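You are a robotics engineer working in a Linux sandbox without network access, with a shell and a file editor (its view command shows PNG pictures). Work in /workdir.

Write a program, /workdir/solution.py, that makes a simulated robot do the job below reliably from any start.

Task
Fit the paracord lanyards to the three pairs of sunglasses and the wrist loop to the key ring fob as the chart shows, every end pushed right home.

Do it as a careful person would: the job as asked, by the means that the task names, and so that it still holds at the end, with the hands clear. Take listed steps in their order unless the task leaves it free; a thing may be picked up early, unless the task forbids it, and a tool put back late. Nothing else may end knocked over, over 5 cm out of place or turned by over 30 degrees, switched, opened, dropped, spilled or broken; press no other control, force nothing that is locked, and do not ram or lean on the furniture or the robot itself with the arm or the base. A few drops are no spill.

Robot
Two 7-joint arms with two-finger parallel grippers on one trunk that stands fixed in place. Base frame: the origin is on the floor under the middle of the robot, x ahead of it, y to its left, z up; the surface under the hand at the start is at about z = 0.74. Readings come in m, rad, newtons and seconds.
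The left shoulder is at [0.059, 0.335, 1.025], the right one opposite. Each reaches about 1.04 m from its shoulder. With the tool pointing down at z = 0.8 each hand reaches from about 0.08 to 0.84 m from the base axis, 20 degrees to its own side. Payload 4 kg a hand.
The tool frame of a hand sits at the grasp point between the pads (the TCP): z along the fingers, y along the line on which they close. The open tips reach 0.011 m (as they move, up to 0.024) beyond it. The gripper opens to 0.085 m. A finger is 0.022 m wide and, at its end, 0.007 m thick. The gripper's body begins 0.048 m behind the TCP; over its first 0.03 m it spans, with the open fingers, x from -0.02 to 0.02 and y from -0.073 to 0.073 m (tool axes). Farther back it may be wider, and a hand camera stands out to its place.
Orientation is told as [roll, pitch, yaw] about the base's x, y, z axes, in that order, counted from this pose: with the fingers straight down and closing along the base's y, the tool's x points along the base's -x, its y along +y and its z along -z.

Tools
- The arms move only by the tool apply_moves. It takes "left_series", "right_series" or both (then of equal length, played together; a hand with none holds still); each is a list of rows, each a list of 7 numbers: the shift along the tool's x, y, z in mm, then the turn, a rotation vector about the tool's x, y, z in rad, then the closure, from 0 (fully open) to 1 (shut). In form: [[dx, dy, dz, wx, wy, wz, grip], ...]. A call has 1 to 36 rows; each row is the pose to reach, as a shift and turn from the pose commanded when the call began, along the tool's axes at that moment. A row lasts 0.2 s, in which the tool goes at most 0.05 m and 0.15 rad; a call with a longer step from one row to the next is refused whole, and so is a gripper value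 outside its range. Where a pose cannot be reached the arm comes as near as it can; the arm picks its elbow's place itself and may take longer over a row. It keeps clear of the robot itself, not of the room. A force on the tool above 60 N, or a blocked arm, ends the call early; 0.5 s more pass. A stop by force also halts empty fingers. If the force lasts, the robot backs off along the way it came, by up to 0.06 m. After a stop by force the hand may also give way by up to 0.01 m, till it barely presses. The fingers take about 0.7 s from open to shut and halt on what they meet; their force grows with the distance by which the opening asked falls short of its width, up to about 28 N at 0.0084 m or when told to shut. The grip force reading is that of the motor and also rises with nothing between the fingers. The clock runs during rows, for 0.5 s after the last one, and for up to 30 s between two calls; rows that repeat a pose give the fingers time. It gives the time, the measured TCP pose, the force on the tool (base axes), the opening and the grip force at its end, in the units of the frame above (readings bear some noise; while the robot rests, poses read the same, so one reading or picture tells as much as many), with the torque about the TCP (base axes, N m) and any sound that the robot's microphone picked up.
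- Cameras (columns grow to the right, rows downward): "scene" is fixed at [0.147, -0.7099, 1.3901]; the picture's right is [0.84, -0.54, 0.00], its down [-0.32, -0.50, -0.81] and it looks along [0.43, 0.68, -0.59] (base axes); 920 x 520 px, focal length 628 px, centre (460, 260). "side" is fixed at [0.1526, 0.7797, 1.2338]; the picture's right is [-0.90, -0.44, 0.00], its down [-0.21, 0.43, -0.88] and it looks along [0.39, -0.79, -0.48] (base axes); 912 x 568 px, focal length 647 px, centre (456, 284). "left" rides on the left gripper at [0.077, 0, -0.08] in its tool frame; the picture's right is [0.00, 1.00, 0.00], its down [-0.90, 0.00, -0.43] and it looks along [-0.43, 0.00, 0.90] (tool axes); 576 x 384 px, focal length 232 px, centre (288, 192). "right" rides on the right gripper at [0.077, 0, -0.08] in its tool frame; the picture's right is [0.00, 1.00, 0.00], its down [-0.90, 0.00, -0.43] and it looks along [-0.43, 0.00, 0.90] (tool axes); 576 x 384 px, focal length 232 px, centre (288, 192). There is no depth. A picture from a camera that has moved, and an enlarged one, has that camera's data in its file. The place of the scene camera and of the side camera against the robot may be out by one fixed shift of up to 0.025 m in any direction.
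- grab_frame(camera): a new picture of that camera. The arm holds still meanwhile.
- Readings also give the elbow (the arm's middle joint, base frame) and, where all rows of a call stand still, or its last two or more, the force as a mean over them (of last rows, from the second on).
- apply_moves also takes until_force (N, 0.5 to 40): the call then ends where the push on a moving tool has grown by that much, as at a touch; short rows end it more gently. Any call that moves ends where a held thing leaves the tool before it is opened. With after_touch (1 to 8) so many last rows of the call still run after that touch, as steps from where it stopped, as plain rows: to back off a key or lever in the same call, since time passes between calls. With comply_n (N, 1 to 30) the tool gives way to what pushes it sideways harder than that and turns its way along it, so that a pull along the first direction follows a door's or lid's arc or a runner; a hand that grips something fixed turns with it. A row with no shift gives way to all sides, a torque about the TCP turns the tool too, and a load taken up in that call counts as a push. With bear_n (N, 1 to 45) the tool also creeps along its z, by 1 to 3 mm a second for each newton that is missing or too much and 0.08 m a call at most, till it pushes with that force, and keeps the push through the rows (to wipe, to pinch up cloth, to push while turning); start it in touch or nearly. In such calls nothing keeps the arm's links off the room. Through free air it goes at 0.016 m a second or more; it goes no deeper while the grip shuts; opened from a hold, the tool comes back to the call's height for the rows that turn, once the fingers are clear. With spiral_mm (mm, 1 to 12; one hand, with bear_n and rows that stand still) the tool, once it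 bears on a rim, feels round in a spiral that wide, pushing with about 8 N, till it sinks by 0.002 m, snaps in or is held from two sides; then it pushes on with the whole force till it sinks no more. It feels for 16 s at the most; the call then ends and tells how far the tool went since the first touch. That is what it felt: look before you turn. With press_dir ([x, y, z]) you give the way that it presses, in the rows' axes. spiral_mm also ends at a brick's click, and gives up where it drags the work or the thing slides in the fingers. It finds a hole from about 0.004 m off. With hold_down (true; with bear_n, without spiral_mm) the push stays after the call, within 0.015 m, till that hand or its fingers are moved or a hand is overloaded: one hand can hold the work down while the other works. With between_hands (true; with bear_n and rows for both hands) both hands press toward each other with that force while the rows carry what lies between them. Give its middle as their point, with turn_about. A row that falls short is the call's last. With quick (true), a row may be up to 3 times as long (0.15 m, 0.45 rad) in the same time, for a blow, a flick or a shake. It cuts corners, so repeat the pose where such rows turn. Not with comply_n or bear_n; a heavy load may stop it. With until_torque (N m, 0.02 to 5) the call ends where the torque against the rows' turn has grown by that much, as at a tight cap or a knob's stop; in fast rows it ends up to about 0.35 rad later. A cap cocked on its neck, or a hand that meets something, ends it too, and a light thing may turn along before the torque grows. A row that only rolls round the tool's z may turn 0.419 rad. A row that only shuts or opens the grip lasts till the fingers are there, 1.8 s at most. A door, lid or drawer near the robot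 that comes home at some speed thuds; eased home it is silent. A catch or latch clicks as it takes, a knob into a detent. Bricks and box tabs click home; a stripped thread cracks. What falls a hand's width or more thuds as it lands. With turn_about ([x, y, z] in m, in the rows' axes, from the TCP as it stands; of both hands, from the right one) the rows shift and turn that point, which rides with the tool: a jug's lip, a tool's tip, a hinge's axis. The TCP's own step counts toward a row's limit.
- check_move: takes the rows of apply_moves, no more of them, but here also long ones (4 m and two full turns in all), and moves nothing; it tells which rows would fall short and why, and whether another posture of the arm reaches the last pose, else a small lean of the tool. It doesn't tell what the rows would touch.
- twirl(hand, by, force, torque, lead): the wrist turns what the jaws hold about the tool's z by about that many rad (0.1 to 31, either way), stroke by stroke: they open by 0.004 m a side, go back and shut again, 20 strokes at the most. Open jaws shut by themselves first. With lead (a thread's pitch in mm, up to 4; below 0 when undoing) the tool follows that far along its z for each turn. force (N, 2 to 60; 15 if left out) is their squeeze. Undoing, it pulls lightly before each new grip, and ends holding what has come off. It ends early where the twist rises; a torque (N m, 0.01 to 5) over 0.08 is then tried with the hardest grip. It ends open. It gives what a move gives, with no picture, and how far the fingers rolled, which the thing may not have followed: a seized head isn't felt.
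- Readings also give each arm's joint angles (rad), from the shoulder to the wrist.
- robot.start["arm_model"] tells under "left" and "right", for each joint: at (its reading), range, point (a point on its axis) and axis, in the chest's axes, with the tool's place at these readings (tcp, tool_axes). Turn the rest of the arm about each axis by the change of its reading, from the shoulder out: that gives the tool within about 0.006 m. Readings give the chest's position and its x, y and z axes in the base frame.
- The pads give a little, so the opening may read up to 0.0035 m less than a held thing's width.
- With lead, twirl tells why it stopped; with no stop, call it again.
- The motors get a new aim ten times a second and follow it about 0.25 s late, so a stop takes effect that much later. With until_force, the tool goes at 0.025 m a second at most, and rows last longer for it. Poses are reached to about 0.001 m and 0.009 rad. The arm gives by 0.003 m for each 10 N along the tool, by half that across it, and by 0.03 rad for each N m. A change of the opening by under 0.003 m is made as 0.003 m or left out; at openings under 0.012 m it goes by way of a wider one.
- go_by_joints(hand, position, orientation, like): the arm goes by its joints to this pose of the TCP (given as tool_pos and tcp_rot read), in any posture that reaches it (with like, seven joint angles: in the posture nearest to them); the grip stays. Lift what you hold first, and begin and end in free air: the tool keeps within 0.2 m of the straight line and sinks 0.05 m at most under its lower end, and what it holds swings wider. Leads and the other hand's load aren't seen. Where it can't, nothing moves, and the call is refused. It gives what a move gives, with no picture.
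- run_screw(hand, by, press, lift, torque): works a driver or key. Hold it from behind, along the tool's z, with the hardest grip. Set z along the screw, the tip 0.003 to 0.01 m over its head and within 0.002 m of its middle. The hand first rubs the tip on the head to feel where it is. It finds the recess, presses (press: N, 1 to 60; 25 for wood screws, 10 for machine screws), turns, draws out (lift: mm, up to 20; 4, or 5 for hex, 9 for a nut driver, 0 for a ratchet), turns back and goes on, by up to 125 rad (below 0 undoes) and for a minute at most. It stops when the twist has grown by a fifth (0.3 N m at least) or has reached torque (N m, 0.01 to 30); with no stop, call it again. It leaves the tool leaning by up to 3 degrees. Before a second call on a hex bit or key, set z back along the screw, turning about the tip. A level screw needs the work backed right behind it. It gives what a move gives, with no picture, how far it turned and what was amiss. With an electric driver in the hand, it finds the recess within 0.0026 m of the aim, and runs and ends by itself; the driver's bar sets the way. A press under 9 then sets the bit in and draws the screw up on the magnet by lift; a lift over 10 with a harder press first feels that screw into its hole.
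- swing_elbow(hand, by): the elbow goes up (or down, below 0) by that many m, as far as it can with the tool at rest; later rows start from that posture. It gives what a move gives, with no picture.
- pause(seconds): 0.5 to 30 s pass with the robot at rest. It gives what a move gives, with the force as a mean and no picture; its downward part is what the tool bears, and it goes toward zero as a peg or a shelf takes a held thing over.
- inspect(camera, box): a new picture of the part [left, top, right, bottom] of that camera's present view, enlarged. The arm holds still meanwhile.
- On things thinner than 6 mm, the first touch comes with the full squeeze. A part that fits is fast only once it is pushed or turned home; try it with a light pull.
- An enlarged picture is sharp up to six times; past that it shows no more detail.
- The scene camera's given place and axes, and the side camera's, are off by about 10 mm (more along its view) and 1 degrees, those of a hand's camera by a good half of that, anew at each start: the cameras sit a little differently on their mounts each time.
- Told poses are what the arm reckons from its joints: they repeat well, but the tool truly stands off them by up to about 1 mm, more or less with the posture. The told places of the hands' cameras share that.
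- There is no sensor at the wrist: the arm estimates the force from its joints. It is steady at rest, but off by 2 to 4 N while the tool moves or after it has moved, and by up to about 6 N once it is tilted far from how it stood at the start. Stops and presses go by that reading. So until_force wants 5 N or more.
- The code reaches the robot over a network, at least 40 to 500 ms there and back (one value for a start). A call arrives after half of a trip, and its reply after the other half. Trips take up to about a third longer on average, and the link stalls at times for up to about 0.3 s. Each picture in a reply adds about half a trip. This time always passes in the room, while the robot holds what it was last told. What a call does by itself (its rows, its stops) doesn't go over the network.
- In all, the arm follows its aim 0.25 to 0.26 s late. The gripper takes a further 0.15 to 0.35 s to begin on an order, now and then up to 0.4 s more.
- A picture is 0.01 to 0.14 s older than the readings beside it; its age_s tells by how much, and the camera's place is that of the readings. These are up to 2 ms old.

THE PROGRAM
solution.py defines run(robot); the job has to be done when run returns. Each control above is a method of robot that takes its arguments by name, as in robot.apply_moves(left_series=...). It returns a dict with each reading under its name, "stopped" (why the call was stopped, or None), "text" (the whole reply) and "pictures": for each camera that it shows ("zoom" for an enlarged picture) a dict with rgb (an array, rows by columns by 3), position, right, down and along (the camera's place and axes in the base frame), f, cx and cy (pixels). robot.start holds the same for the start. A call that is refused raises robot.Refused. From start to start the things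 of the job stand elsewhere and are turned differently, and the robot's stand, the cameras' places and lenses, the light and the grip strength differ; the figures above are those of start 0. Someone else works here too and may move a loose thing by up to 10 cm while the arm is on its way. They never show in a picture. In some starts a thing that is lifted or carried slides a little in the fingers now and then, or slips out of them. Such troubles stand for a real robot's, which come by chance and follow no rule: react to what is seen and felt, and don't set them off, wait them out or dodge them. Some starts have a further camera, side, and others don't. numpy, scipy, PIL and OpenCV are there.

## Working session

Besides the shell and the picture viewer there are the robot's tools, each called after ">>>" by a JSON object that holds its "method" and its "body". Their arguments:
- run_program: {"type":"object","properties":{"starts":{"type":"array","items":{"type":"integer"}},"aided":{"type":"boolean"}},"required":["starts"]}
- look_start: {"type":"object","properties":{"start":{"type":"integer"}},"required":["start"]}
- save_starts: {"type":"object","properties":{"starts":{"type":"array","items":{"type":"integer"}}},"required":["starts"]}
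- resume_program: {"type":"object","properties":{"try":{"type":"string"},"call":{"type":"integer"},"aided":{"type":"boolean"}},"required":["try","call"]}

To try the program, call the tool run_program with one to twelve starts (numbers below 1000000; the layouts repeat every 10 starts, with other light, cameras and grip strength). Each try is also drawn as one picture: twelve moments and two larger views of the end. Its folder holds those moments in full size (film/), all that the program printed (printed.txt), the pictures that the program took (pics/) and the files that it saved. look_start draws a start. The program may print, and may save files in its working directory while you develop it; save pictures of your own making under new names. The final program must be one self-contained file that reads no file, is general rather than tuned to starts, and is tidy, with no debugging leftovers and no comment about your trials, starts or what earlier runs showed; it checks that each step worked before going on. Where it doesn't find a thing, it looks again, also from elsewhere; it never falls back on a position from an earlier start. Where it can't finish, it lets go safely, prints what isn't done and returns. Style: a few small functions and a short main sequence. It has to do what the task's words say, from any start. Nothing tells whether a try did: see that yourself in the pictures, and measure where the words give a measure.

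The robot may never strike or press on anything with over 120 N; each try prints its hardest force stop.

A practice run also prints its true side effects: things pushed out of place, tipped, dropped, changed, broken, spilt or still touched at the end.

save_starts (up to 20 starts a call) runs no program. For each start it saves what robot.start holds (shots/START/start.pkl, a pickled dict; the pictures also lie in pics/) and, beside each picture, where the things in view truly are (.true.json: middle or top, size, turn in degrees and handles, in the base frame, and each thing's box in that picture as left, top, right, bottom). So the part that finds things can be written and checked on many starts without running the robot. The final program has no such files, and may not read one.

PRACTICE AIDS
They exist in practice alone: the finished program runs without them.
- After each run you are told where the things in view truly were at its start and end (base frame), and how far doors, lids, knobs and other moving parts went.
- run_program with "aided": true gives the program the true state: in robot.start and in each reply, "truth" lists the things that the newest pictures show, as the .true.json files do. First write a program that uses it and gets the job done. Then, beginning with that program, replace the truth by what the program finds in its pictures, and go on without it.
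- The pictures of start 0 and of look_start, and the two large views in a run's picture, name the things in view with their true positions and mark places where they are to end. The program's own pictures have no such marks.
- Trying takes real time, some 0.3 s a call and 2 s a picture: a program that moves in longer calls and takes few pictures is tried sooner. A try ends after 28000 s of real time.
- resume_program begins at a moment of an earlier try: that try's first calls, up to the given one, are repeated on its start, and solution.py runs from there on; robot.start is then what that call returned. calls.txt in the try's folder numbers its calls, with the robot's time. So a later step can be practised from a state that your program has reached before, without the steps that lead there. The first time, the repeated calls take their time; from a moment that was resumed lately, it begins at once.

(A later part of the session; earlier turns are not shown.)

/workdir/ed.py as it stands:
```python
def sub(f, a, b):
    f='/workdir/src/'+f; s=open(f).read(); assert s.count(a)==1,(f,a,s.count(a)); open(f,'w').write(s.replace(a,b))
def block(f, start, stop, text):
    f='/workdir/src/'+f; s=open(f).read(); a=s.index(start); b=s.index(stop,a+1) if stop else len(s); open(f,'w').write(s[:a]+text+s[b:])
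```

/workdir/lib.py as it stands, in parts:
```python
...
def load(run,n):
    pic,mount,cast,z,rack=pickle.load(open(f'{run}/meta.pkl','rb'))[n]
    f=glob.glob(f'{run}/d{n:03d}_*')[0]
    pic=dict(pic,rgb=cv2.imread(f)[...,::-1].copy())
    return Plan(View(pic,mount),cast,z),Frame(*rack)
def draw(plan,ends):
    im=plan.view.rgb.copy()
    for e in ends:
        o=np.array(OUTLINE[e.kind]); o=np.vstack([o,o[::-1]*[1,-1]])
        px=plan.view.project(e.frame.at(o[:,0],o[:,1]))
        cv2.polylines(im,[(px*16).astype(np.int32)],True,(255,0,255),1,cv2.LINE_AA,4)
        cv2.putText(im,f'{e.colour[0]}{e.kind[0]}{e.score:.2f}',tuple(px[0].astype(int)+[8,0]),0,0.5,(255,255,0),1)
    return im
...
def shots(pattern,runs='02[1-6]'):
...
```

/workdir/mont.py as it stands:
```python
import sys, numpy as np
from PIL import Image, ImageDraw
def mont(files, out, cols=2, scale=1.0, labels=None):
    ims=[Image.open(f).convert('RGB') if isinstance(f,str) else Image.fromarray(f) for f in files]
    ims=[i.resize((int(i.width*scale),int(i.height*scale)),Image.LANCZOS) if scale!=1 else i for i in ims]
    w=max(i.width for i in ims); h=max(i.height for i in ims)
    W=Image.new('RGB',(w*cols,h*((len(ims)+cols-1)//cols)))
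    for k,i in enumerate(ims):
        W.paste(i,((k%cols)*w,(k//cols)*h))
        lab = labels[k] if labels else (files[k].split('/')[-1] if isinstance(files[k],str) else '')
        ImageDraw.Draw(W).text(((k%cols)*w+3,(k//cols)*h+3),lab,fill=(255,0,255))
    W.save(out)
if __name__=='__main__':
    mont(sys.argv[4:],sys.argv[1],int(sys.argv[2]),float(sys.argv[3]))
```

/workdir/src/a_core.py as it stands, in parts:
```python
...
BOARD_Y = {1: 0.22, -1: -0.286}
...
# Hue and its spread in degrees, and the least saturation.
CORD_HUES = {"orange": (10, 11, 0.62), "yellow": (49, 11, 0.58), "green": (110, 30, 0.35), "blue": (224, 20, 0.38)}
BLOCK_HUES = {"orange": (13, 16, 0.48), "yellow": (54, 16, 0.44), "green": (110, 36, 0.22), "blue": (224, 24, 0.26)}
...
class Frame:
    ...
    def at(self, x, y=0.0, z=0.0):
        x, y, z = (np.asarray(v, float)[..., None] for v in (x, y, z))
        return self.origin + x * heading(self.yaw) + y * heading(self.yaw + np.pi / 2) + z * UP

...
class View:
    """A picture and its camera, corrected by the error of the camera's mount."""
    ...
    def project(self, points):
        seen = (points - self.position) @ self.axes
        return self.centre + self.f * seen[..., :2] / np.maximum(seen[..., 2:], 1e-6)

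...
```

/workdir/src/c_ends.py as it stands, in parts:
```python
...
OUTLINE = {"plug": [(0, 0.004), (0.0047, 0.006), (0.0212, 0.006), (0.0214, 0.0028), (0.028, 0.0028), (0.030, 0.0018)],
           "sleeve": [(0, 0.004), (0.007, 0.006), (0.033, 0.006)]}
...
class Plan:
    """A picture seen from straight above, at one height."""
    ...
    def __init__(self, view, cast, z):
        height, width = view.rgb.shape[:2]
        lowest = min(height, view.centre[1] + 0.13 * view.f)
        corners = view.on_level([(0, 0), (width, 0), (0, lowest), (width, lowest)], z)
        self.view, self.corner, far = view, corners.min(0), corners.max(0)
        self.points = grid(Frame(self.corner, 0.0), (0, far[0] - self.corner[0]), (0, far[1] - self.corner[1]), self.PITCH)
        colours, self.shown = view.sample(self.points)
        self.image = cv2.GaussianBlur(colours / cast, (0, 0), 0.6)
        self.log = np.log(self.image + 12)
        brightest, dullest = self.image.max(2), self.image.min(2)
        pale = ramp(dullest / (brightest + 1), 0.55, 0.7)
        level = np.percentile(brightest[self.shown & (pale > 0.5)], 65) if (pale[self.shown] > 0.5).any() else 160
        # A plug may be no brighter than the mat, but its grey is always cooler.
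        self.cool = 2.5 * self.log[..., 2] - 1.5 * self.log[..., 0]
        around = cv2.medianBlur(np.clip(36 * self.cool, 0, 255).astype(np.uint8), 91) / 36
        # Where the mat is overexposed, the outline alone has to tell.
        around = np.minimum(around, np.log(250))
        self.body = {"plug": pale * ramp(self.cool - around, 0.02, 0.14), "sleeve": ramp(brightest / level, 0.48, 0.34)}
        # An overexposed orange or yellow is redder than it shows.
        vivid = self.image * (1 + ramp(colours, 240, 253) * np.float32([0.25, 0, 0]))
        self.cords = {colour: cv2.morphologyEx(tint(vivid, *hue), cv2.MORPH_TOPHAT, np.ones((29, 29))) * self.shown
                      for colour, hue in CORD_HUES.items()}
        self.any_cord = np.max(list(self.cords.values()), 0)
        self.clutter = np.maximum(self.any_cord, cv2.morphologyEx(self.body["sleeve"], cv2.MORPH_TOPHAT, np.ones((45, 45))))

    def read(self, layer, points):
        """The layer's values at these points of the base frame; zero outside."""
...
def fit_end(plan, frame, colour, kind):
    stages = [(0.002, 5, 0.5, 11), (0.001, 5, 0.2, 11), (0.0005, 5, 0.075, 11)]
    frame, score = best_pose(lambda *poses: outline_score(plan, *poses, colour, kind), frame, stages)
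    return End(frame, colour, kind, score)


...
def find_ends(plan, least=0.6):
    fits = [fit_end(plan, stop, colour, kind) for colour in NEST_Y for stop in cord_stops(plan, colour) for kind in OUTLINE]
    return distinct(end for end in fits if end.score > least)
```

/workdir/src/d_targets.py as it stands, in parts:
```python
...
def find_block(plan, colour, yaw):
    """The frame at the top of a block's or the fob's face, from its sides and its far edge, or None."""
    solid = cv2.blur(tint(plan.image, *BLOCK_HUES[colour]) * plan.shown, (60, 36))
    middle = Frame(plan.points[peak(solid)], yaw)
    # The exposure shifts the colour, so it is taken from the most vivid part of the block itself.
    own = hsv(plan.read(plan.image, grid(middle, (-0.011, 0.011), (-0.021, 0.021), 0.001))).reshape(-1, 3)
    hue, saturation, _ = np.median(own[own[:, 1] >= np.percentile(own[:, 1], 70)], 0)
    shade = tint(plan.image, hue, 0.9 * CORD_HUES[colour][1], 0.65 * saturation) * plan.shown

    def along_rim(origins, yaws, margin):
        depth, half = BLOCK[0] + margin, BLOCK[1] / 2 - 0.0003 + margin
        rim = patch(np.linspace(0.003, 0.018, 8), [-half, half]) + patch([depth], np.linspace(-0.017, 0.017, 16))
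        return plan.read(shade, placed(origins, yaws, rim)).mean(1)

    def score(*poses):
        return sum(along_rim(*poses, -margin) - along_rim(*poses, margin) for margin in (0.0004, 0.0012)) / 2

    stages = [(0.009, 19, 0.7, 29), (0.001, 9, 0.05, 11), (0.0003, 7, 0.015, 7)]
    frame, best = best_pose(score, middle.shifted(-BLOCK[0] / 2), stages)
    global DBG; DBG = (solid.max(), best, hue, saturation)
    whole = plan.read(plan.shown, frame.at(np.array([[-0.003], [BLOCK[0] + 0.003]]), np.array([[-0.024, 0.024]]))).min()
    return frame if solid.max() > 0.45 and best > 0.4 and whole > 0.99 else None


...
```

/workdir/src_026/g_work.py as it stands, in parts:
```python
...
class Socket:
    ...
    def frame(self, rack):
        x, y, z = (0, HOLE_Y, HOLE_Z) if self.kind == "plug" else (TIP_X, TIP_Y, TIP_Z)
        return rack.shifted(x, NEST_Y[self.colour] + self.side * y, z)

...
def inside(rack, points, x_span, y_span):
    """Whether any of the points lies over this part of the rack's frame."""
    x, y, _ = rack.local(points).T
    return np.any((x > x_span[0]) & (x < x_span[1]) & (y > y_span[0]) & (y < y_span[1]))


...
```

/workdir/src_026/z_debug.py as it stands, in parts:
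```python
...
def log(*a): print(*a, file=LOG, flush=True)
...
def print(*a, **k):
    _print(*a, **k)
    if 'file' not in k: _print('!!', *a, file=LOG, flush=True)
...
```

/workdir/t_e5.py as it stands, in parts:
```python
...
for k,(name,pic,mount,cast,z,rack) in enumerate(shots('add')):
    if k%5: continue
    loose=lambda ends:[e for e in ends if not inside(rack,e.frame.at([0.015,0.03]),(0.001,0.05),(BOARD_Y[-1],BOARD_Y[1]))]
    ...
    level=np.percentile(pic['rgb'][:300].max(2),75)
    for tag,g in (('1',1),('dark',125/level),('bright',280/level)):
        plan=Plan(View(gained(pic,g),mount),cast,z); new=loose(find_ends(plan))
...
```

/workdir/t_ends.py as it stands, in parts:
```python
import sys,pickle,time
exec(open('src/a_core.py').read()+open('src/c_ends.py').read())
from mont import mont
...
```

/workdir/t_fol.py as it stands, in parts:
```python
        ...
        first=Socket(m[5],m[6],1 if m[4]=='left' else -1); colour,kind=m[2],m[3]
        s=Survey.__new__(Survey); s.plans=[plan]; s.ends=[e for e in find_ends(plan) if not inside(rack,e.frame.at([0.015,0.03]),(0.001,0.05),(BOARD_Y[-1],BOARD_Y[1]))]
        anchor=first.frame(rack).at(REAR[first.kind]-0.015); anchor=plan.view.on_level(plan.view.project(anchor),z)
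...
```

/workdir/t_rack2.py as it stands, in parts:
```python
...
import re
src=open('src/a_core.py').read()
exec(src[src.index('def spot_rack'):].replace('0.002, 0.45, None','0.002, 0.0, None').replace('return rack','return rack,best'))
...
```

```bash
cd /workdir; grep -n "plug did not snap" -B34 -A12 runs/025_start1/log.txt | cut -c1-170; grep -n "plug did not snap" -B24 -A12 runs/025_start8/log.txt | cut -c1-170
```

```text
162-   c464 t718 move r [ -31.  -159.9   40.1] err [-0.4 -0.3 -0.2] yaw-0.00 w12.0 F [-0.5 -0.7  0.8] 
163-   c468 t724 move r [ -19.2 -160.1   39.6] err [ 4.8 -0.2  1.5] yaw-0.00 w12.0 F [-10.3  -0.4   1.9] 
164-   c469 t726 move r [ -14.6 -160.    40.7] err [50.2 -0.5  0.4] yaw-0.00 w12.0 F [-1.6 -0.4  1.1]  heard: snap stopped in row 8 (right hand): FORCE
165-HOME right green plug [-0.9  1.9] -7 0.95
166-c474 < fit_first_end (right green plug, F[ -75.  -330.3    0. ]-90)
167-c474 > fit_second_end (right green sleeve, right green plug, F[ -75.  -330.3    0. ]-90)
168-survey [476] yp[  -2 -418]-168/1.00c0.00 gs[ -72 -315]-86/0.97c0.00 gp[ -67 -144]-148/0.73c0.22X
169-c478 < see_socket F[ -11.1 -198.    40. ]0
170-ASLANT sleeve 0.82 [-0.  0.]
171-c484 < see_end (F[ -71.9 -315.2    6. ]-86, 0.0)
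172-   c486 t748 move r [ -71.4 -328.3   25.9] err [ 0.5  0.2 -0.2] yaw-1.50 w17.6 F [-2.4 -0.4  0.7] 
173-c490 > push_home (F[ -37.1 -198.    59.9]0, sleeve)
174-   c491 t756 move r [ -37.7 -198.2   59.6] err [0.6 0.2 0.3] yaw0.00 w12.4 F [-1.8 -0.7  1.6] 
175-   c493 t763 move r [  -8.9 -204.3   57.4] err [21.8  6.3  2.5] yaw-0.01 w12.4 F [-3.6 -1.1  1.3]  heard: snap stopped in row 30 (right hand): FORCE
176-HOME right green sleeve [ 0.4 -1.7] 2 0.97
177-c498 < fit_second_end right green sleeve
178-c498 > fit_first_end ((left yellow plug, right yellow plug))
179-survey [500, 502, 505] yp[  -1 -418]-169/1.00c0.00 gp[ -65 -126]-170/0.69c0.38X
180-c508 < see_socket F[   0.4 -241.3   20.3]0
181-ASLANT plug 1.00 [-0.5  2.5]
182-c515 < see_end (F[  -1.6 -417.1    5.5]-168, 98.2)
183-   c517 t794 move r [  -3.7 -417.7   26.6] err [-0.4 -0.  -0.9] yaw-2.92 w18.1 F [-1.1 -0.3  0.5] 
184-c519 > lay_out (F[ -75.  -411.3    0. ]-90, 250.0, 1.0, 3142.6)
185-c529 > push_home (F[ -31.1 -241.3   41.1]0, plug)
186-   c530 t818 move r [ -30.7 -241.6   40.5] err [-0.4  0.3  0.6] yaw0.00 w12.0 F [-0.9 -0.4  0.5] 
187-   c534 t824 move r [ -22.1 -241.4   41.1] err [8.  0.1 1.2] yaw0.00 w12.0 F [-17.   -1.2   4.7] 
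188-   c537 t829 move r [ -22.7 -241.5   39.2] err [2.6 0.2 0.4] yaw0.00 w12.0 F [-8.2 -1.4  3.5] 
189-   c538 t831 move r [ -22.3 -241.5   39.5] err [8.2 0.2 1.3] yaw0.00 w12.0 F [-17.3  -1.2   4.7] 
190-   c542 t838 move r [ -18.8 -241.2   42.9] err [ 4.7 -0.1  0.9] yaw0.00 w12.0 F [-12.4  -0.5   3.8] 
191-   c543 t840 move r [ -17.7 -241.2   43.2] err [53.6 -0.1  0.6] yaw0.00 w12.0 F [-5.5 -0.2  0.9]  stopped in row 6 (right hand): FORCE
192-   c548 t849 move r [  -8.5 -241.4   44.1] err [34.4  0.1 -0.5] yaw0.00 w0.0 F [-3.5 -0.1  1.8]  stopped in row 21 (right hand): FORCE
193-   c549 t851 push_p r [  -8.5 -244.1   44. ] err [0.  2.7 0.1] yaw0.00 w18.1 F [-4.4 -2.7  2.9] 
194-   c553 t859 move r [  -8.3 -240.8   44.2] err [34.2 -0.5  0.4] yaw0.00 w0.0 F [-3.6 -1.2  0.8]  stopped in row 21 (right hand): FORCE
195-   c554 t860 push_p r [  -8.8 -243.9   44.3] err [ 0.5  3.1 -0.1] yaw0.00 w18.1 F [-4.  -3.1  1. ] 
196:!! right hand: the plug did not snap home
197-c554 > put_down ()
198-c556 > fit_first_end ((left yellow plug, right yellow plug))
199-survey [558, 560, 563] yp[ -29 -238]-16/1.00c0.00 yp[ -74 -391]-87/1.00c0.00 gp[ -65 -126]-171/0.73c0.38X
200-c566 < see_socket F[   0.4 -241.    20.3]0
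201-ASLANT plug 1.00 [-0. -0.]
202-c572 < see_end (F[ -29.1 -237.1    6. ]-16, 0.0)
203-   c574 t885 move r [ -24.4 -239.4   26. ] err [-0.5  1.  -0.3] yaw-0.29 w18.1 F [-1.8 -0.5  1.4] 
204-c576 > lay_out (F[ -75. -461.    0.]-90, 250.0, 1.0, 3142.6)
205-c585 > push_home (F[ -31.1 -241.2   40.2]0, plug)
206-   c586 t904 move r [ -31.1 -240.4   40.2] err [-0.1 -0.8  0. ] yaw0.01 w12.0 F [-1.3  0.8  0.8] 
207-   c590 t910 move r [ -18.1 -240.9   40.5] err [ 3.9 -0.2  0.9] yaw0.01 w12.0 F [-10.5   0.1   1. ] 
208-   c591 t912 move r [ -12.9 -240.7   40.5] err [48.7 -0.1  0.9] yaw0.00 w12.0 F [-2.2 -0.3  0.5]  heard: snap stopped in row 9 (right hand): FORCE
64-survey [178, 180, 183] op[-40 367]163/1.00c0.00
65-c186 < see_socket F[  0.3 135.5  20.3]0
66-ASLANT plug 1.00 [2.7 0.2]
67-c193 < see_end (F[-42.4 365.9   8.7]161, -81.5)
68-   c195 t369 move l [-48.3 367.6  27.4] err [0.1 0.3 0.5] yaw2.81 w18.0 F [-2.1 -1.   2.4] 
69-c197 > lay_out (F[-75.  305.5   0. ]90, 272.0, -0.4, 3141.1)
70-c207 > push_home (F[-31.2 135.4  39.7]0, plug)
71-   c208 t395 move l [-31.3 135.1  39.6] err [0.1 0.3 0.1] yaw0.00 w12.1 F [-0.8  0.9  1.3] 
72-   c211 t399 move l [-22.8 135.1  39.2] err [2.6 0.4 0.5] yaw0.00 w12.1 F [-6.6 -0.8  1.7] 
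73-   c212 t402 move l [-22.3 135.1  39.5] err [8.1 0.4 1.4] yaw0.00 w12.1 F [-16.2   0.1   3.3] 
74-   c215 t407 move l [-22.7 135.2  37.9] err [2.5 0.3 0.3] yaw0.00 w12.1 F [-7.4 -1.9  2.5] 
75-   c216 t410 move l [-22.  135.1  38. ] err [7.8 0.4 1.4] yaw0.00 w12.1 F [-19.   -0.8   3.8] 
76-   c219 t415 move l [-22.6 135.6  39.5] err [ 2.4 -0.1  1.7] yaw0.00 w12.1 F [-5.8 -0.7  0.9] 
77-   c220 t418 move l [-21.9 135.5  38.7] err [ 7.7 -0.   3.7] yaw0.00 w12.1 F [-15.3  -0.5   0.8] 
78-   c223 t423 move l [-22.5 136.2  38.5] err [2.3 0.8 1.2] yaw0.00 w12.1 F [-5.9 -1.4 -2.1] 
79-   c224 t426 move l [-21.7 136.2  38.4] err [7.5 0.8 2.5] yaw0.00 w12.1 F [-16.3  -0.4   0. ] 
80-   c227 t432 move l [-24.3 133.8  38.7] err [4.1 0.2 1. ] yaw0.00 w12.1 F [-9.3 -0.4  0.9] 
81-   c228 t434 move l [-23.3 133.7  37.5] err [9.1 0.3 3.4] yaw0.00 w12.1 F [-16.3  -0.8   0.9] 
82-   c232 t442 move l [-21.3 135.   36.1] err [7.1 0.5 1.8] yaw0.00 w12.1 F [-13.9  -0.3   1.9] 
83-   c235 t448 move l [-23.5 135.2  41.9] err [3.3 0.3 0.8] yaw0.00 w12.1 F [-7.   0.1  1. ] 
84-   c236 t451 move l [-19.7 135.1  42.2] err [5.5 0.4 1.7] yaw0.00 w12.1 F [-9.8 -1.2  2.1] 
85-   c237 t453 move l [-15.9 135.2  39.7] err [51.7  0.5  4.2] yaw0.00 w12.1 F [-1.7 -1.1 -0.3]  stopped in row 8 (left hand): FORCE
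86-   c242 t463 move l [-10.  135.1  44. ] err [35.8  0.6 -0.3] yaw-0.00 w0.0 F [-4.1  0.1  1.1]  stopped in row 19 (left hand): FORCE
87-   c247 t474 move l [-10.3 135.5  44.3] err [36.1  0.2  0.4] yaw-0.00 w0.0 F [-3.1 -1.5  0.5]  stopped in row 19 (left hand): FORCE
88:!! left hand: the plug did not snap home
89-c248 > put_down ()
90-c250 > fit_first_end ((right orange sleeve, right orange plug))
91-survey [252, 254, 257] op[-27 133]31/1.00c0.00X op[ 15 344]-176/1.00c0.00 os[-93 293]95/0.97c0.00
92-c260 < see_socket F[-8.6 92.4 40. ]0
93-ASLANT sleeve 0.86 [1.3 2.8]
94-c266 < see_end (F[-93.8 294.4   7.3]94, 44.0)
95-   c268 t506 move l [-93.9 306.6  27.3] err [-0.8 -0.1  0.3] yaw1.65 w18.0 F [-1.9 -0.9  1.4] 
96-c270 > lay_out (F[-55.  262.4   0. ]90, 272.0, -0.4, 3141.1)
97-c279 > push_home (F[-34.6  92.4  59.7]0, sleeve)
98-   c280 t530 move l [-34.2  92.4  59.6] err [-0.4  0.   0.1] yaw-0.00 w12.1 F [-2.4  0.   1.2] 
99-   c282 t535 move l [-19.8  90.9  57.8] err [35.2  1.5  1.9] yaw-0.01 w12.1 F [-4.2 -1.1  1. ]  stopped in row 20 (left hand): FORCE
100-!! left hand: the sleeve did not snap home
```

```bash
cd /workdir; cat > e1.py <<'E'
from ed import *
sub('a_core.py','"orange": (10, 11, 0.62), "yellow": (49, 11, 0.58), "green": (110, 30, 0.35)','"orange": (13, 9, 0.48), "yellow": (48, 11, 0.52), "green": (109, 30, 0.33)')
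sub('d_targets.py','0.9 * CORD_HUES[colour][1]','0.62 * BLOCK_HUES[colour][1]')
sub('d_targets.py','    global DBG; DBG = (solid.max(), best, hue, saturation)\n','')
E
python3 e1.py; sed -i 's/e.frame.at(\[0.015,0.03\]),(0.001,0.05)/e.frame.at([0,0.015,0.03]),(-0.003,0.05)/' t_e5.py t_fol.py; sed -i '/^for k,(name,pic,mount,cast,z,rack) in enumerate(shots(.see_socket/,$d' t_e5.py; sed -i "s/(('1',1),('dark',125\/level),('bright',280\/level))/(('1',1),)/; s/if k%5: continue/if k%2: continue/" t_e5.py;  (python3 t_e4.py > v/o1.txt &) ; python3 t_e5.py | tail -70; cat v/o1.txt
```

```text
021_start5:234 1 lost [] extra ['op0.62']
025_start0:303 1 lost [] extra ['op0.66']
025_start0:358 1 lost [] extra ['yp0.66']
025_start0:455 1 lost [] extra ['yp1.00']
025_start0:524 1 lost [] extra ['yp0.60']
025_start1:320 1 lost ['op0.62'] extra []
025_start4:103 1 lost [] extra ['op0.60']
025_start4:299 1 lost [] extra ['os0.92']
025_start4:336 1 lost [] extra ['os0.91']
025_start4:470 1 lost [] extra ['yp1.00']
025_start5:471 1 lost [] extra ['gp0.63']
025_start8:294 1 lost [] extra ['op1.00']
025_start8:473 1 lost [] extra ['op0.61']
025_start8:552 1 lost [] extra ['yp0.99']
025_start8:618 1 lost [] extra ['yp0.91']
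025_start8:658 1 lost [] extra ['yp1.00']
025_start8:684 1 lost [] extra ['yp0.82']
026_start18:273 1 lost [] extra ['os0.95', 'op0.61']
026_start24:32 1 lost [] extra ['bp0.70']
026_start24:37 1 lost [] extra ['bp1.00', 'os0.93', 'os0.93', 'op0.70']
026_start24:153 1 lost [] extra ['os0.96', 'os0.93', 'op0.73']
026_start24:168 1 lost ['op0.82', 'op0.69'] extra ['op0.98', 'os0.96', 'op0.71']
026_start24:203 1 lost [] extra ['op0.67']
026_start24:372 1 lost [] extra ['gp1.00']
026_start35:306 1 lost [] extra ['yp1.00']
026_start35:364 1 lost [] extra ['yp1.00']
026_start35:384 1 lost [] extra ['yp1.00']
026_start35:417 1 lost [] extra ['yp1.00']
026_start35:473 1 lost [] extra ['yp1.00']
026_start6:244 1 lost ['op0.74'] extra ['op0.68']
Counter({('1', 'n'): 307, ('1', 'extra'): 37, ('1', 'lost'): 4})
026_start24:276 1 old None new 1.0
026_start24:296 1 old None new 0.99
026_start24:304 1 old None new 1.0
('plug', '1') 27 mean [ 0.01  0.05 -0.09] sd [0.08 0.2  0.4 ] max [0.2  0.66 1.54] min [0.99]
('plug', 'bright') 23 mean [-0.06  0.1  -0.4 ] sd [0.2  0.3  0.76] max [0.5  0.56 3.15] min [0.99]
('plug', 'dark') 23 mean [-0.    0.1  -0.21] sd [0.1  0.19 0.36] max [0.28 0.56 1.15] min [0.99]
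('plug', 'vbright') 23 mean [ 0.22  0.04 -0.02] sd [0.39 0.46 0.97] max [1.45 1.   2.29] min [0.9]
('sleeve', '1') 34 mean [ 0.03 -0.02  0.04] sd [0.1  0.05 0.16] max [0.43 0.2  0.57] min [0.85]
('sleeve', 'bright') 30 mean [ 0.07 -0.03  0.11] sd [0.56 0.15 0.42] max [2.94 0.31 0.96] min [0.86]
('sleeve', 'dark') 30 mean [-0.05 -0.02  0.06] sd [0.47 0.12 0.25] max [2.49 0.31 0.86] min [0.84]
('sleeve', 'vbright') 30 mean [-0.01 -0.04  0.14] sd [0.26 0.13 0.3 ] max [1.29 0.48 0.86] min [0.86]
```

View /workdir/v/m.png

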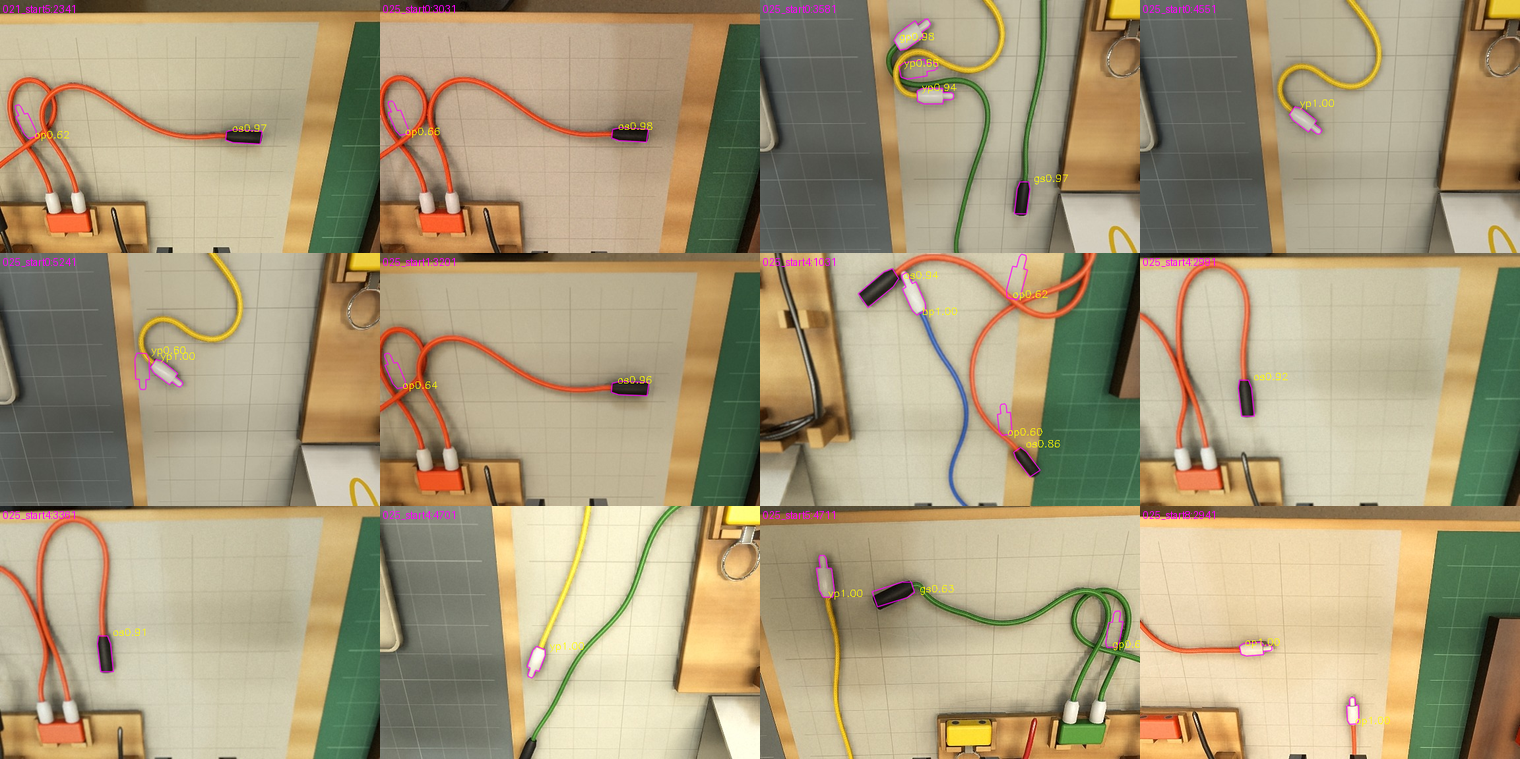

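```bash
cd /workdir; cat > e1.py <<'E'
from ed import *
block('c_ends.py','        around = cv2.medianBlur','        self.body','''        around = cv2.blur(self.cool * pale, (91, 91)) / (cv2.blur(pale, (91, 91)) + 1e-3)
        # Where the mat is overexposed, the outline alone has to tell.
        around = np.minimum(around, np.log(250))
''')
sub('c_ends.py','stages = [(0.002, 5, 0.5, 11), (0.001, 5, 0.2, 11)','stages = [(0.0036, 7, 0.6, 13), (0.001, 5, 0.2, 11)')
E
python3 e1.py; cat > t_e6.py <<'E'
exec(open("lib.py").read())
out=[]
for k,(name,pic,mount,cast,z,rack) in enumerate(shots('add')):
    if k%4!=int(sys.argv[1]): continue
    plan=Plan(View(pic,mount),cast,z)
    for e in find_ends(plan,0.45):
        if inside(rack,e.frame.at([0,0.015,0.03]),(-0.003,0.05),(BOARD_Y[-1],BOARD_Y[1])): continue
        c=plan.view.project(e.frame.at(0.015)).astype(int)+40
        crop=np.pad(draw(plan,[e]),((40,40),(40,40),(0,0)))[c[1]-40:c[1]+40,c[0]-40:c[0]+40] if 0 else None
        im=plan.view.rgb.copy(); o=np.array(OUTLINE[e.kind]); o=np.vstack([o,o[::-1]*[1,-1]])
        cv2.polylines(im,[(plan.view.project(e.frame.at(o[:,0],o[:,1]))*16).astype(np.int32)],True,(255,0,255),1,cv2.LINE_AA,4)
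        out.append((e.score,e.kind,name,np.pad(im,((40,40),(40,40),(0,0)))[c[1]-40:c[1]+40,c[0]-40:c[0]+40]))
pickle.dump(out,open(f'v/e6_{sys.argv[1]}.pkl','wb'))
E
cat > t_e7.py <<'E'
exec(open("lib.py").read())
out=sorted(pickle.load(open('v/e6_0.pkl','rb'))+pickle.load(open('v/e6_3.pkl','rb')),key=lambda r:r[0])
print(len(out),np.histogram([r[0] for r in out],np.arange(0.45,1.01,0.05))[0])
sel=[r for r in out if r[0]<0.9][-84:]
mont([r[3] for r in sel],'v/m.png',14,1.35,[f'{r[0]:.2f}' for r in sel])
E
time (python3 t_e6.py 0 & python3 t_e6.py 3; wait); python3 t_e7.py
```

```text
438 [ 50  33  25   9   3   7   1  11   7  18 273]
real	0m51.916s
user	1m19.619s
sys	0m0.964s
```

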